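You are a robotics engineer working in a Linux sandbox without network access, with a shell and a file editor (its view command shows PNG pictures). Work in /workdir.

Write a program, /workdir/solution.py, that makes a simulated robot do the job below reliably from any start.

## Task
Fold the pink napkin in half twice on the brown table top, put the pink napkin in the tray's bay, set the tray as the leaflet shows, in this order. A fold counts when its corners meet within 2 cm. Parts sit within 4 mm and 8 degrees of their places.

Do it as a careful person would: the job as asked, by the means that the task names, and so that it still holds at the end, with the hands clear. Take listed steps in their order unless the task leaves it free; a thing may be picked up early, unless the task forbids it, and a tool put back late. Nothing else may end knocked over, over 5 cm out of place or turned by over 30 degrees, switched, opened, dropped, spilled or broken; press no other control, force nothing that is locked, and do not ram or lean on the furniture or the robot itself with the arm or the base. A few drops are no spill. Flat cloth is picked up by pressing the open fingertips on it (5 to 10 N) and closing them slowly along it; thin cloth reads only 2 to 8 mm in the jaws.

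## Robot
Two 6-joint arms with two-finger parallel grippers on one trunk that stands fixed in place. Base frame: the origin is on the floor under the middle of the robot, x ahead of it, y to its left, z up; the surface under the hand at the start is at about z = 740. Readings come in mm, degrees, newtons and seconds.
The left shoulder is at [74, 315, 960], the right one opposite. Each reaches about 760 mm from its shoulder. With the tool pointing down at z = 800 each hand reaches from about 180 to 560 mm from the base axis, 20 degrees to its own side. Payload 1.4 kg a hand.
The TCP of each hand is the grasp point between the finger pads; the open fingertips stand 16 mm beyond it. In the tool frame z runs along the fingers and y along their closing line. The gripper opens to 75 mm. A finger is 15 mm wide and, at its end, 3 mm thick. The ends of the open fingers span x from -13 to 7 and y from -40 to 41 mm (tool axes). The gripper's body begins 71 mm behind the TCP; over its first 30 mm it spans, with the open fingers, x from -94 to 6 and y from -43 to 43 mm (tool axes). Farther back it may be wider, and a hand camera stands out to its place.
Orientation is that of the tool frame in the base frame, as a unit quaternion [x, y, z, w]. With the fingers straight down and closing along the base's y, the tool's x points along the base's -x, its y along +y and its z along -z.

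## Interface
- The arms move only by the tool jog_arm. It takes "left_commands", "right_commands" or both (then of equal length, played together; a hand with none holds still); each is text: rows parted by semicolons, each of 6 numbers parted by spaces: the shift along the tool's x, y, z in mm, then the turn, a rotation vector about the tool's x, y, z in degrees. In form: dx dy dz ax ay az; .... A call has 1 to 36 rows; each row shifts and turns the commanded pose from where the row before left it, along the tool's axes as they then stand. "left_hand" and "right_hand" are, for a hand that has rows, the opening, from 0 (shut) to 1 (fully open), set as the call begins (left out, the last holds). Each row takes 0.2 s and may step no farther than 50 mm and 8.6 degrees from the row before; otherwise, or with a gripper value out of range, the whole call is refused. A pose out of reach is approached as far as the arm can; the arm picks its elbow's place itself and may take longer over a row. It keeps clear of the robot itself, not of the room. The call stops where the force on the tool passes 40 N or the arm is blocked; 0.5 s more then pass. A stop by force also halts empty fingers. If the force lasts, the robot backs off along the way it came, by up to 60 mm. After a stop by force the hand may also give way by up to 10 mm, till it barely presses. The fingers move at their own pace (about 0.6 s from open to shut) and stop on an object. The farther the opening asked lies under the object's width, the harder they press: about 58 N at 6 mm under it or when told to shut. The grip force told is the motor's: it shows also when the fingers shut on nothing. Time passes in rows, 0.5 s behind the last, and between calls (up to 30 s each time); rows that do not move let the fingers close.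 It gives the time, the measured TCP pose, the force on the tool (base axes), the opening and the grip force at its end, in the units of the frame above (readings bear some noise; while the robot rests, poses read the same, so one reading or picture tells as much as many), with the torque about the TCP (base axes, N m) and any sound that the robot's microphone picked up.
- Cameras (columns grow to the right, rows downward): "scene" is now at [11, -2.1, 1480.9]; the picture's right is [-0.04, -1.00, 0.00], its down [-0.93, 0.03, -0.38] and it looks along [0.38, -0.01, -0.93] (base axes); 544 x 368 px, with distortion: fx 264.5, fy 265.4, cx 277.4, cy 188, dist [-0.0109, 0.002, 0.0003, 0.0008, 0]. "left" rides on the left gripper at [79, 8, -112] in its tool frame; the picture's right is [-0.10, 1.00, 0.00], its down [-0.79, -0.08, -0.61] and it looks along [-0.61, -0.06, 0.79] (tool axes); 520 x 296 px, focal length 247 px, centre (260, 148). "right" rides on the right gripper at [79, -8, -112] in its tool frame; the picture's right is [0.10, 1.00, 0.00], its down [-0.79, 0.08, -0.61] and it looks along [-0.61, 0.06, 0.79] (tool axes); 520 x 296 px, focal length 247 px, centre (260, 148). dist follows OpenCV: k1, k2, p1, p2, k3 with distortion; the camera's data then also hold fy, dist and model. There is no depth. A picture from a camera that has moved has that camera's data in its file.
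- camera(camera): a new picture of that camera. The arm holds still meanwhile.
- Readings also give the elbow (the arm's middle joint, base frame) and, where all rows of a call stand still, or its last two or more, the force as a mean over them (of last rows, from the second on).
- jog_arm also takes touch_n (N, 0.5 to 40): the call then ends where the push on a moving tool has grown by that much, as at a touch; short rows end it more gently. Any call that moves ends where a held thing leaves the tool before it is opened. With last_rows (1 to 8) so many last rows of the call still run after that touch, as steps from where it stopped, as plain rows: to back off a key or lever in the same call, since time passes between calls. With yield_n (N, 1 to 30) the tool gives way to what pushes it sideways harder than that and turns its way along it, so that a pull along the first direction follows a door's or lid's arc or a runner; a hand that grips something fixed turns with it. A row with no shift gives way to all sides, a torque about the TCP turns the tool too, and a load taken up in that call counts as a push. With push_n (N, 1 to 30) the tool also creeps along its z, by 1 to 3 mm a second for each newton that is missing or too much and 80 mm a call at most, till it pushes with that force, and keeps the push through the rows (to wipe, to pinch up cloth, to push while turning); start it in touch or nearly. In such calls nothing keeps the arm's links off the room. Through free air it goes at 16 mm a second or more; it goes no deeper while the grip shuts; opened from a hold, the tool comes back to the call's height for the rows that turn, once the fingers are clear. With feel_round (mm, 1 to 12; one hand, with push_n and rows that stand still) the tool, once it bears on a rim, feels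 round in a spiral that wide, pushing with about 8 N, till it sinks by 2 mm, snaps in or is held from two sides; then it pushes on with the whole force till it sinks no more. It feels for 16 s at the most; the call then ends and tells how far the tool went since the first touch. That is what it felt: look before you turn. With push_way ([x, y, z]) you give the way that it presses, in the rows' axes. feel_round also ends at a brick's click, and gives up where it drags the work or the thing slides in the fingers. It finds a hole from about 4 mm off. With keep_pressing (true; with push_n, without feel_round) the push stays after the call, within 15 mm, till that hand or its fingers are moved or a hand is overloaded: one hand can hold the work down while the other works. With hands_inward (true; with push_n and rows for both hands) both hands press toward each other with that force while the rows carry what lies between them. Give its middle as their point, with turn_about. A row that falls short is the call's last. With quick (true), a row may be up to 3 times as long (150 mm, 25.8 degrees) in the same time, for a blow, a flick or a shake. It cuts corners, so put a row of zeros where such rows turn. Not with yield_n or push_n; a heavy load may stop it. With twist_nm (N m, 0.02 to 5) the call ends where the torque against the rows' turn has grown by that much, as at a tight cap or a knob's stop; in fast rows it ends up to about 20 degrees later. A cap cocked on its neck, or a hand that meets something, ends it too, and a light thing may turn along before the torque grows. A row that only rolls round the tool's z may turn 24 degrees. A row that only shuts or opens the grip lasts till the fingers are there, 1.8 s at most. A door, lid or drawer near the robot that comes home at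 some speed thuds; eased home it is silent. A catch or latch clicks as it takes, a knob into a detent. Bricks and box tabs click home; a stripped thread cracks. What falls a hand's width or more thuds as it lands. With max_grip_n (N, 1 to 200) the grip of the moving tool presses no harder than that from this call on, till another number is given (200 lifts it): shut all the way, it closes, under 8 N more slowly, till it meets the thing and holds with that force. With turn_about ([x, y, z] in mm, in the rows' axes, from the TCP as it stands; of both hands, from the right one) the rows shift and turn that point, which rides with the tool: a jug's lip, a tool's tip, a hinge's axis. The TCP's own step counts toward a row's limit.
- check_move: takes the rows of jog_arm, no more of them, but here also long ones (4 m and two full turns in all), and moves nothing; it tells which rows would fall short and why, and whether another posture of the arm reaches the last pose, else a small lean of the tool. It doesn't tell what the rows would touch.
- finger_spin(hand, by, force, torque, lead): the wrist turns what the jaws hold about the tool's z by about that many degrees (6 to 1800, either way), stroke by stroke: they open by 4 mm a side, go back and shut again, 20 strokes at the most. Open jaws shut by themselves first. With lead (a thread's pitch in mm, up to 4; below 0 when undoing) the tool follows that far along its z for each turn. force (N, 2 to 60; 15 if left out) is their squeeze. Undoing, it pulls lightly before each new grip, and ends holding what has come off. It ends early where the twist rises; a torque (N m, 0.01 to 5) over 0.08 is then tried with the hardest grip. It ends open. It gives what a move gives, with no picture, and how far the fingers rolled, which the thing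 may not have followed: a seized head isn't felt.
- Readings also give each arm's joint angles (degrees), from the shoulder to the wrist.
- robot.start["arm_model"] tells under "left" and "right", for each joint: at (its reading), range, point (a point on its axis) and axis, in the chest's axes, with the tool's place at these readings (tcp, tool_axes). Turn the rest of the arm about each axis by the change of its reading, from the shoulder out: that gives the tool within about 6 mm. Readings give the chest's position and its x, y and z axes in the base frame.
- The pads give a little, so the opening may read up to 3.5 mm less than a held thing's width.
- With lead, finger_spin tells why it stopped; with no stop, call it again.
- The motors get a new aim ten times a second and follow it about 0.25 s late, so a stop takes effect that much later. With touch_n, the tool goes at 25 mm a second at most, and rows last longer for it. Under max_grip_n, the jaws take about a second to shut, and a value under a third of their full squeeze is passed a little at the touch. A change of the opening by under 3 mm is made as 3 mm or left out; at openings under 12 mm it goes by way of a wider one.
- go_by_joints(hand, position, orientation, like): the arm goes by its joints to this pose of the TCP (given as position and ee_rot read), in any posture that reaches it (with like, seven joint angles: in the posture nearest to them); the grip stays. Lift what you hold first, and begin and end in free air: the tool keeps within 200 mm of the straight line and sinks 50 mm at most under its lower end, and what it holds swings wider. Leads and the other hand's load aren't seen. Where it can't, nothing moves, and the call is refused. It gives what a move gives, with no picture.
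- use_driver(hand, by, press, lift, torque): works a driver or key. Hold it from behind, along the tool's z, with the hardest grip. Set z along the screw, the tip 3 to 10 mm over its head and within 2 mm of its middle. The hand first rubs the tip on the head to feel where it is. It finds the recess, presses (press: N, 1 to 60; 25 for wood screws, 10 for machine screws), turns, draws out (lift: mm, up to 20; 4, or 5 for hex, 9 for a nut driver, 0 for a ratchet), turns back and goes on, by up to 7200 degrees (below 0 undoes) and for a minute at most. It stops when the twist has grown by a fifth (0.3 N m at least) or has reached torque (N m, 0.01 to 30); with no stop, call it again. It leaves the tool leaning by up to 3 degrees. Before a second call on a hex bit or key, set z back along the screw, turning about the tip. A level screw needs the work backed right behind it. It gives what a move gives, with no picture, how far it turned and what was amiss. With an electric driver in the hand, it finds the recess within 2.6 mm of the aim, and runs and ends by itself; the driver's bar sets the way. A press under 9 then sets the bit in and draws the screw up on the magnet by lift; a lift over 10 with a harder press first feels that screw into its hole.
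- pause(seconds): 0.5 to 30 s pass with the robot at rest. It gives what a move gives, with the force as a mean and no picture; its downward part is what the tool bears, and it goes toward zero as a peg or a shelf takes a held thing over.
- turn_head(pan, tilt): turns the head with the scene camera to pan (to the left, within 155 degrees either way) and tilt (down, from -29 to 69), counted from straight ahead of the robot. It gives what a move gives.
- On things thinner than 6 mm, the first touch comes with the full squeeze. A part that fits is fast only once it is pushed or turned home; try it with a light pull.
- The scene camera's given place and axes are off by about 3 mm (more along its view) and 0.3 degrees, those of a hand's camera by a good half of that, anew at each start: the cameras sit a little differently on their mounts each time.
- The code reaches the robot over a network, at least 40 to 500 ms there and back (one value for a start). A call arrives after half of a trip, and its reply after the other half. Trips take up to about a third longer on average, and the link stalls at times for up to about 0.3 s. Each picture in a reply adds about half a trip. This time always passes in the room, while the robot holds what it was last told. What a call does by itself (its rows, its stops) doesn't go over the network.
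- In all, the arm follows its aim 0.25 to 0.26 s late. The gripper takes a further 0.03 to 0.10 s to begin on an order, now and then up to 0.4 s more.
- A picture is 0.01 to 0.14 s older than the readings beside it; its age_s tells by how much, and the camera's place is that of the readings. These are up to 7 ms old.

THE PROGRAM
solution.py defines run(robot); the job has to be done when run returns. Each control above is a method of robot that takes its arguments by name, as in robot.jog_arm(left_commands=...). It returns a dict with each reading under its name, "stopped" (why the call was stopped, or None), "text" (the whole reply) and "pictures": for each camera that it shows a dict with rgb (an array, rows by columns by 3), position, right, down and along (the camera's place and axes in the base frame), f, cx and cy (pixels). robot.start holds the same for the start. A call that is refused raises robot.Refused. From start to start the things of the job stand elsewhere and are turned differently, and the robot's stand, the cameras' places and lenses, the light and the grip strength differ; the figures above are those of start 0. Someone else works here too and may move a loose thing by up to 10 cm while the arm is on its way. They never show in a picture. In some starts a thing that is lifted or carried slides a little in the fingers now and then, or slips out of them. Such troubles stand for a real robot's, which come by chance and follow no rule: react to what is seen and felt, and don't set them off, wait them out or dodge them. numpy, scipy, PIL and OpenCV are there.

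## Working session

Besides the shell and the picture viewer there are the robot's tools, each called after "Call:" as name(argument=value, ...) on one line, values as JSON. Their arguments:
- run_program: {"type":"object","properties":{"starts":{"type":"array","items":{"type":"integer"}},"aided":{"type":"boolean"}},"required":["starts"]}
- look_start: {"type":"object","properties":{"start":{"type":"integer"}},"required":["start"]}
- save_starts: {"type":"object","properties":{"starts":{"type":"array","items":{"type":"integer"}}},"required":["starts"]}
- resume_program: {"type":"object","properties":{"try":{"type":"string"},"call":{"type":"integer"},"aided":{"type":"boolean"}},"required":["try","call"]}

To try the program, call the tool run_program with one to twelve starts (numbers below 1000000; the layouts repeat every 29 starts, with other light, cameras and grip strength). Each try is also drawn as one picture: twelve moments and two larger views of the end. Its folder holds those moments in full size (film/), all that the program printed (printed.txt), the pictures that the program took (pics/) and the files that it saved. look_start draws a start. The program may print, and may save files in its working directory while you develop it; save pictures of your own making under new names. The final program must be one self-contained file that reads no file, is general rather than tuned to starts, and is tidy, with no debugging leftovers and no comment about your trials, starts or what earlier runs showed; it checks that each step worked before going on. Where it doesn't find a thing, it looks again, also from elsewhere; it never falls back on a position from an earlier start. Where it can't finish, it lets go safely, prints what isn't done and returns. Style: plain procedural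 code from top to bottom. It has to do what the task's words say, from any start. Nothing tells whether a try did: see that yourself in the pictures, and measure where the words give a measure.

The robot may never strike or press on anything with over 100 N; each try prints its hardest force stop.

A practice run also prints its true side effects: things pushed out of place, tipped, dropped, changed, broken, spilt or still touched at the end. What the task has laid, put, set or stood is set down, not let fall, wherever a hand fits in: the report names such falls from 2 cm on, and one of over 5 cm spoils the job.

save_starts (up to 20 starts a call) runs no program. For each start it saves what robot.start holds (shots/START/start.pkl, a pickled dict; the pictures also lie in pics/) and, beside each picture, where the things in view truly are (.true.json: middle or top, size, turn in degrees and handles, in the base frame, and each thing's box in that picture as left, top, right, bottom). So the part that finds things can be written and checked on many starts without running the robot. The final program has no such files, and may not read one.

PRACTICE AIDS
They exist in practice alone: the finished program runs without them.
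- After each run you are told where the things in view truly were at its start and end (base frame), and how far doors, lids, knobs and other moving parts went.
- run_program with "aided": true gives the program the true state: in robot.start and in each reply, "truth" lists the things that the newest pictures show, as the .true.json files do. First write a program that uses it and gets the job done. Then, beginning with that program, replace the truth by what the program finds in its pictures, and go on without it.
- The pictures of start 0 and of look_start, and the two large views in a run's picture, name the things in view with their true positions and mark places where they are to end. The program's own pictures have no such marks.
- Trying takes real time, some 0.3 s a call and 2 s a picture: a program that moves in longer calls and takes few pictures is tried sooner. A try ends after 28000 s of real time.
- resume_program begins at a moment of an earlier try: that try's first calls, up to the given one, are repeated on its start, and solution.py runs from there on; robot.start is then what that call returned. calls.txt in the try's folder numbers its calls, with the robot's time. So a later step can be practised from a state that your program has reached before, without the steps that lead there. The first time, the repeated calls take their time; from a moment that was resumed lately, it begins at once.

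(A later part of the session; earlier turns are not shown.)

Call:
run_program(starts=[2,7,20,21], aided=true)

```text
start 2: the program ran to its end; ended at 1821 s after 681 calls; force stops 0; side effects: none; picture: runs/063_start2/film.png
truly, at the start (base frame, mm): pink napkin middle [458.0, -47.0, 740.0], its own corners [[290.0, 119.0, 741.0], [295.0, -205.0, 741.0], [618.0, -205.0, 742.0], [613.0, 117.0, 741.0]], 100% lying open; brown table top top [640.0, -50.0, 740.0], turned -90.0 degrees; tray's bay top [415.0, -375.0, 748.0], turned -90.0 degrees; toasting flute middle [422.0, 195.0, 799.0], turned 22.0 degrees; copper bottle sleeve middle [312.0, 185.0, 762.0], turned -170.0 degrees; slim vase middle [331.0, 293.0, 782.0], turned 145.0 degrees; toasting flute middle [482.0, 460.0, 799.0], turned -135.0 degrees; small sparkling wine bottle middle [583.0, 229.0, 832.0], turned 134.0 degrees; silk rose middle [473.0, 407.0, 749.0], turned -99.0 degrees; rose block middle [460.0, 335.0, 761.0], turned -90.0 degrees; oak toast tray middle [450.0, -375.0, 754.0], turned -90.0 degrees
truly, at the end (base frame, mm): pink napkin middle [459.0, -47.0, 740.0], its own corners [[290.0, 118.0, 741.0], [296.0, -205.0, 741.0], [618.0, -205.0, 742.0], [613.0, 117.0, 741.0]], 100% lying open; brown table top top [640.0, -50.0, 740.0], turned -90.0 degrees; tray's bay top [416.0, -375.0, 748.0], turned -90.0 degrees; toasting flute middle [552.0, -272.0, 807.0], turned 15.0 degrees; copper bottle sleeve middle [552.0, -340.0, 780.0], turned 179.0 degrees; slim vase middle [559.0, -406.0, 792.0], turned 20.0 degrees; toasting flute middle [554.0, -486.0, 790.0], turned 20.0 degrees; small sparkling wine bottle middle [467.0, -425.0, 774.0], turned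 11.0 degrees; silk rose middle [473.0, 407.0, 749.0], turned -99.0 degrees; rose block middle [460.0, 335.0, 761.0], turned -90.0 degrees; oak toast tray middle [451.0, -374.0, 754.0], turned -90.0 degrees
Trying again: the bottle has slipped out.
Trying again: the bottle is not to be seen.
Trying again: the bottle is not to be seen.
Trying again: the bottle is not to be seen.
Trying again: the bottle is not to be seen.
Trying again: no hand can take the rose.
Trying again: no hand can take the rose.
Trying again: no hand can take the rose.
Trying again: no hand can take the rose.
Trying again: no hand can take the rose.

start 7: the program ran to its end; ended at 923 s after 476 calls; force stops 0; side effects: none; picture: runs/063_start7/film.png
truly, at the start (base frame, mm): pink napkin middle [506.0, 103.0, 740.0], its own corners [[336.0, 267.0, 741.0], [344.0, -56.0, 741.0], [666.0, -54.0, 743.0], [660.0, 268.0, 741.0]], 100% lying open; brown table top top [640.0, 100.0, 740.0], turned -90.0 degrees; tray's bay top [415.0, -225.0, 748.0], turned -90.0 degrees; toasting flute middle [369.0, 297.0, 799.0], turned -90.0 degrees; copper bottle sleeve middle [347.0, 378.0, 762.0], turned 32.0 degrees; slim vase middle [565.0, 308.0, 782.0], turned -173.0 degrees; toasting flute middle [349.0, 572.0, 799.0], turned -71.0 degrees; small sparkling wine bottle middle [493.0, 328.0, 832.0], turned 60.0 degrees; silk rose middle [616.0, 484.0, 749.0], turned -143.0 degrees; oak toast tray middle [450.0, -225.0, 754.0], turned -90.0 degrees; rose block middle [460.0, 485.0, 761.0], turned -90.0 degrees
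truly, at the end (base frame, mm): pink napkin middle [502.0, 103.0, 740.0], its own corners [[335.0, 269.0, 741.0], [339.0, -54.0, 741.0], [659.0, -55.0, 743.0], [658.0, 266.0, 741.0]], 100% lying open; brown table top top [640.0, 100.0, 740.0], turned -90.0 degrees; tray's bay top [415.0, -225.0, 748.0], turned -90.0 degrees; toasting flute middle [553.0, -122.0, 807.0], turned -110.0 degrees; copper bottle sleeve middle [552.0, -193.0, 770.0], turned 21.0 degrees; slim vase middle [551.0, -263.0, 790.0], turned -157.0 degrees; toasting flute middle [552.0, -327.0, 807.0], turned -133.0 degrees; small sparkling wine bottle middle [552.0, -193.0, 844.0], turned -22.0 degrees; silk rose middle [551.0, -264.0, 820.0], turned -149.0 degrees; rose block middle [460.0, 485.0, 761.0], turned -90.0 degrees
Trying again: the left hand finds no way.
Trying again: the rose has not stayed where it was put.

start 20: the program ran to its end; ended at 954 s after 379 calls; force stops 0; side effects: toast rose is still touched; picture: runs/063_start20/film.png
truly, at the start (base frame, mm): pink napkin middle [507.0, 47.0, 740.0], its own corners [[335.0, 209.0, 741.0], [347.0, -114.0, 741.0], [669.0, -108.0, 742.0], [659.0, 214.0, 741.0]], 100% lying open; brown table top top [640.0, 50.0, 740.0], turned -90.0 degrees; tray's bay top [415.0, -275.0, 748.0], turned -90.0 degrees; toasting flute middle [548.0, 333.0, 799.0], turned 32.0 degrees; copper bottle sleeve middle [320.0, 359.0, 762.0], turned 152.0 degrees; slim vase middle [305.0, 267.0, 782.0], turned 170.0 degrees; toasting flute middle [582.0, 415.0, 799.0], turned -24.0 degrees; small sparkling wine bottle middle [657.0, 259.0, 832.0], turned 19.0 degrees; silk rose middle [396.0, 414.0, 749.0], turned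 11.0 degrees; rose block middle [460.0, 435.0, 761.0], turned -90.0 degrees; oak toast tray middle [450.0, -275.0, 754.0], turned -90.0 degrees
truly, at the end (base frame, mm): pink napkin middle [507.0, 47.0, 740.0], its own corners [[335.0, 209.0, 741.0], [347.0, -114.0, 741.0], [669.0, -108.0, 742.0], [659.0, 214.0, 741.0]], 100% lying open; brown table top top [640.0, 50.0, 740.0], turned -90.0 degrees; tray's bay top [415.0, -275.0, 748.0], turned -90.0 degrees; toasting flute middle [548.0, 333.0, 799.0], turned 32.0 degrees; copper bottle sleeve middle [554.0, -242.0, 776.0], turned 34.0 degrees; slim vase middle [526.0, -374.0, 783.0], turned 151.0 degrees; toasting flute middle [582.0, 415.0, 799.0], turned -24.0 degrees; small sparkling wine bottle middle [518.0, -246.0, 842.0], turned -56.0 degrees; silk rose middle [469.0, -341.0, 909.0], turned 133.0 degrees; oak toast tray middle [450.0, -275.0, 754.0], turned -90.0 degrees; rose block middle [460.0, 435.0, 761.0], turned -90.0 degrees; leaflet middle [770.0, -62.0, 873.0], turned -93.0 degrees
Trying again: the vase has slipped out.
Trying again: the vase is not to be seen.
Trying again: the vase is not to be seen.
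Trying again: the vase is not to be seen.
Trying again: the vase is not to be seen.

start 21: the program ran to its end; ended at 1071 s after 546 calls; force stops 0; side effects: none; picture: runs/063_start21/film.png
truly, at the start (base frame, mm): pink napkin middle [533.0, -9.0, 740.0], its own corners [[370.0, 162.0, 741.0], [365.0, -162.0, 741.0], [687.0, -172.0, 743.0], [693.0, 150.0, 741.0]], 100% lying open; brown table top top [690.0, 0.0, 740.0], turned -90.0 degrees; tray's bay top [465.0, -325.0, 748.0], turned -90.0 degrees; toasting flute middle [594.0, 264.0, 799.0], turned -78.0 degrees; copper bottle sleeve middle [510.0, 268.0, 762.0], turned -69.0 degrees; slim vase middle [505.0, 510.0, 782.0], turned -66.0 degrees; toasting flute middle [742.0, 350.0, 799.0], turned -63.0 degrees; small sparkling wine bottle middle [432.0, 391.0, 832.0], turned 82.0 degrees; silk rose middle [397.0, 270.0, 749.0], turned -180.0 degrees; rose block middle [510.0, 385.0, 761.0], turned -90.0 degrees; oak toast tray middle [500.0, -325.0, 754.0], turned -90.0 degrees
truly, at the end (base frame, mm): pink napkin middle [533.0, -9.0, 740.0], its own corners [[369.0, 161.0, 741.0], [365.0, -161.0, 741.0], [687.0, -172.0, 743.0], [693.0, 150.0, 741.0]], 100% lying open; brown table top top [690.0, 0.0, 740.0], turned -90.0 degrees; tray's bay top [465.0, -325.0, 748.0], turned -90.0 degrees; toasting flute middle [621.0, -238.0, 812.0], turned 81.0 degrees; copper bottle sleeve middle [602.0, -293.0, 770.0], turned -147.0 degrees; slim vase middle [609.0, -388.0, 783.0], turned -139.0 degrees; toasting flute middle [602.0, -427.0, 807.0], turned -124.0 degrees; small sparkling wine bottle middle [601.0, -294.0, 844.0], turned 1.0 degrees; silk rose middle [408.0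, -369.0, 764.0], turned 102.0 degrees; rose block middle [510.0, 385.0, 761.0], turned -90.0 degrees; oak toast tray middle [500.0, -325.0, 754.0], turned -90.0 degrees
Trying again: the flute does not go in.
```

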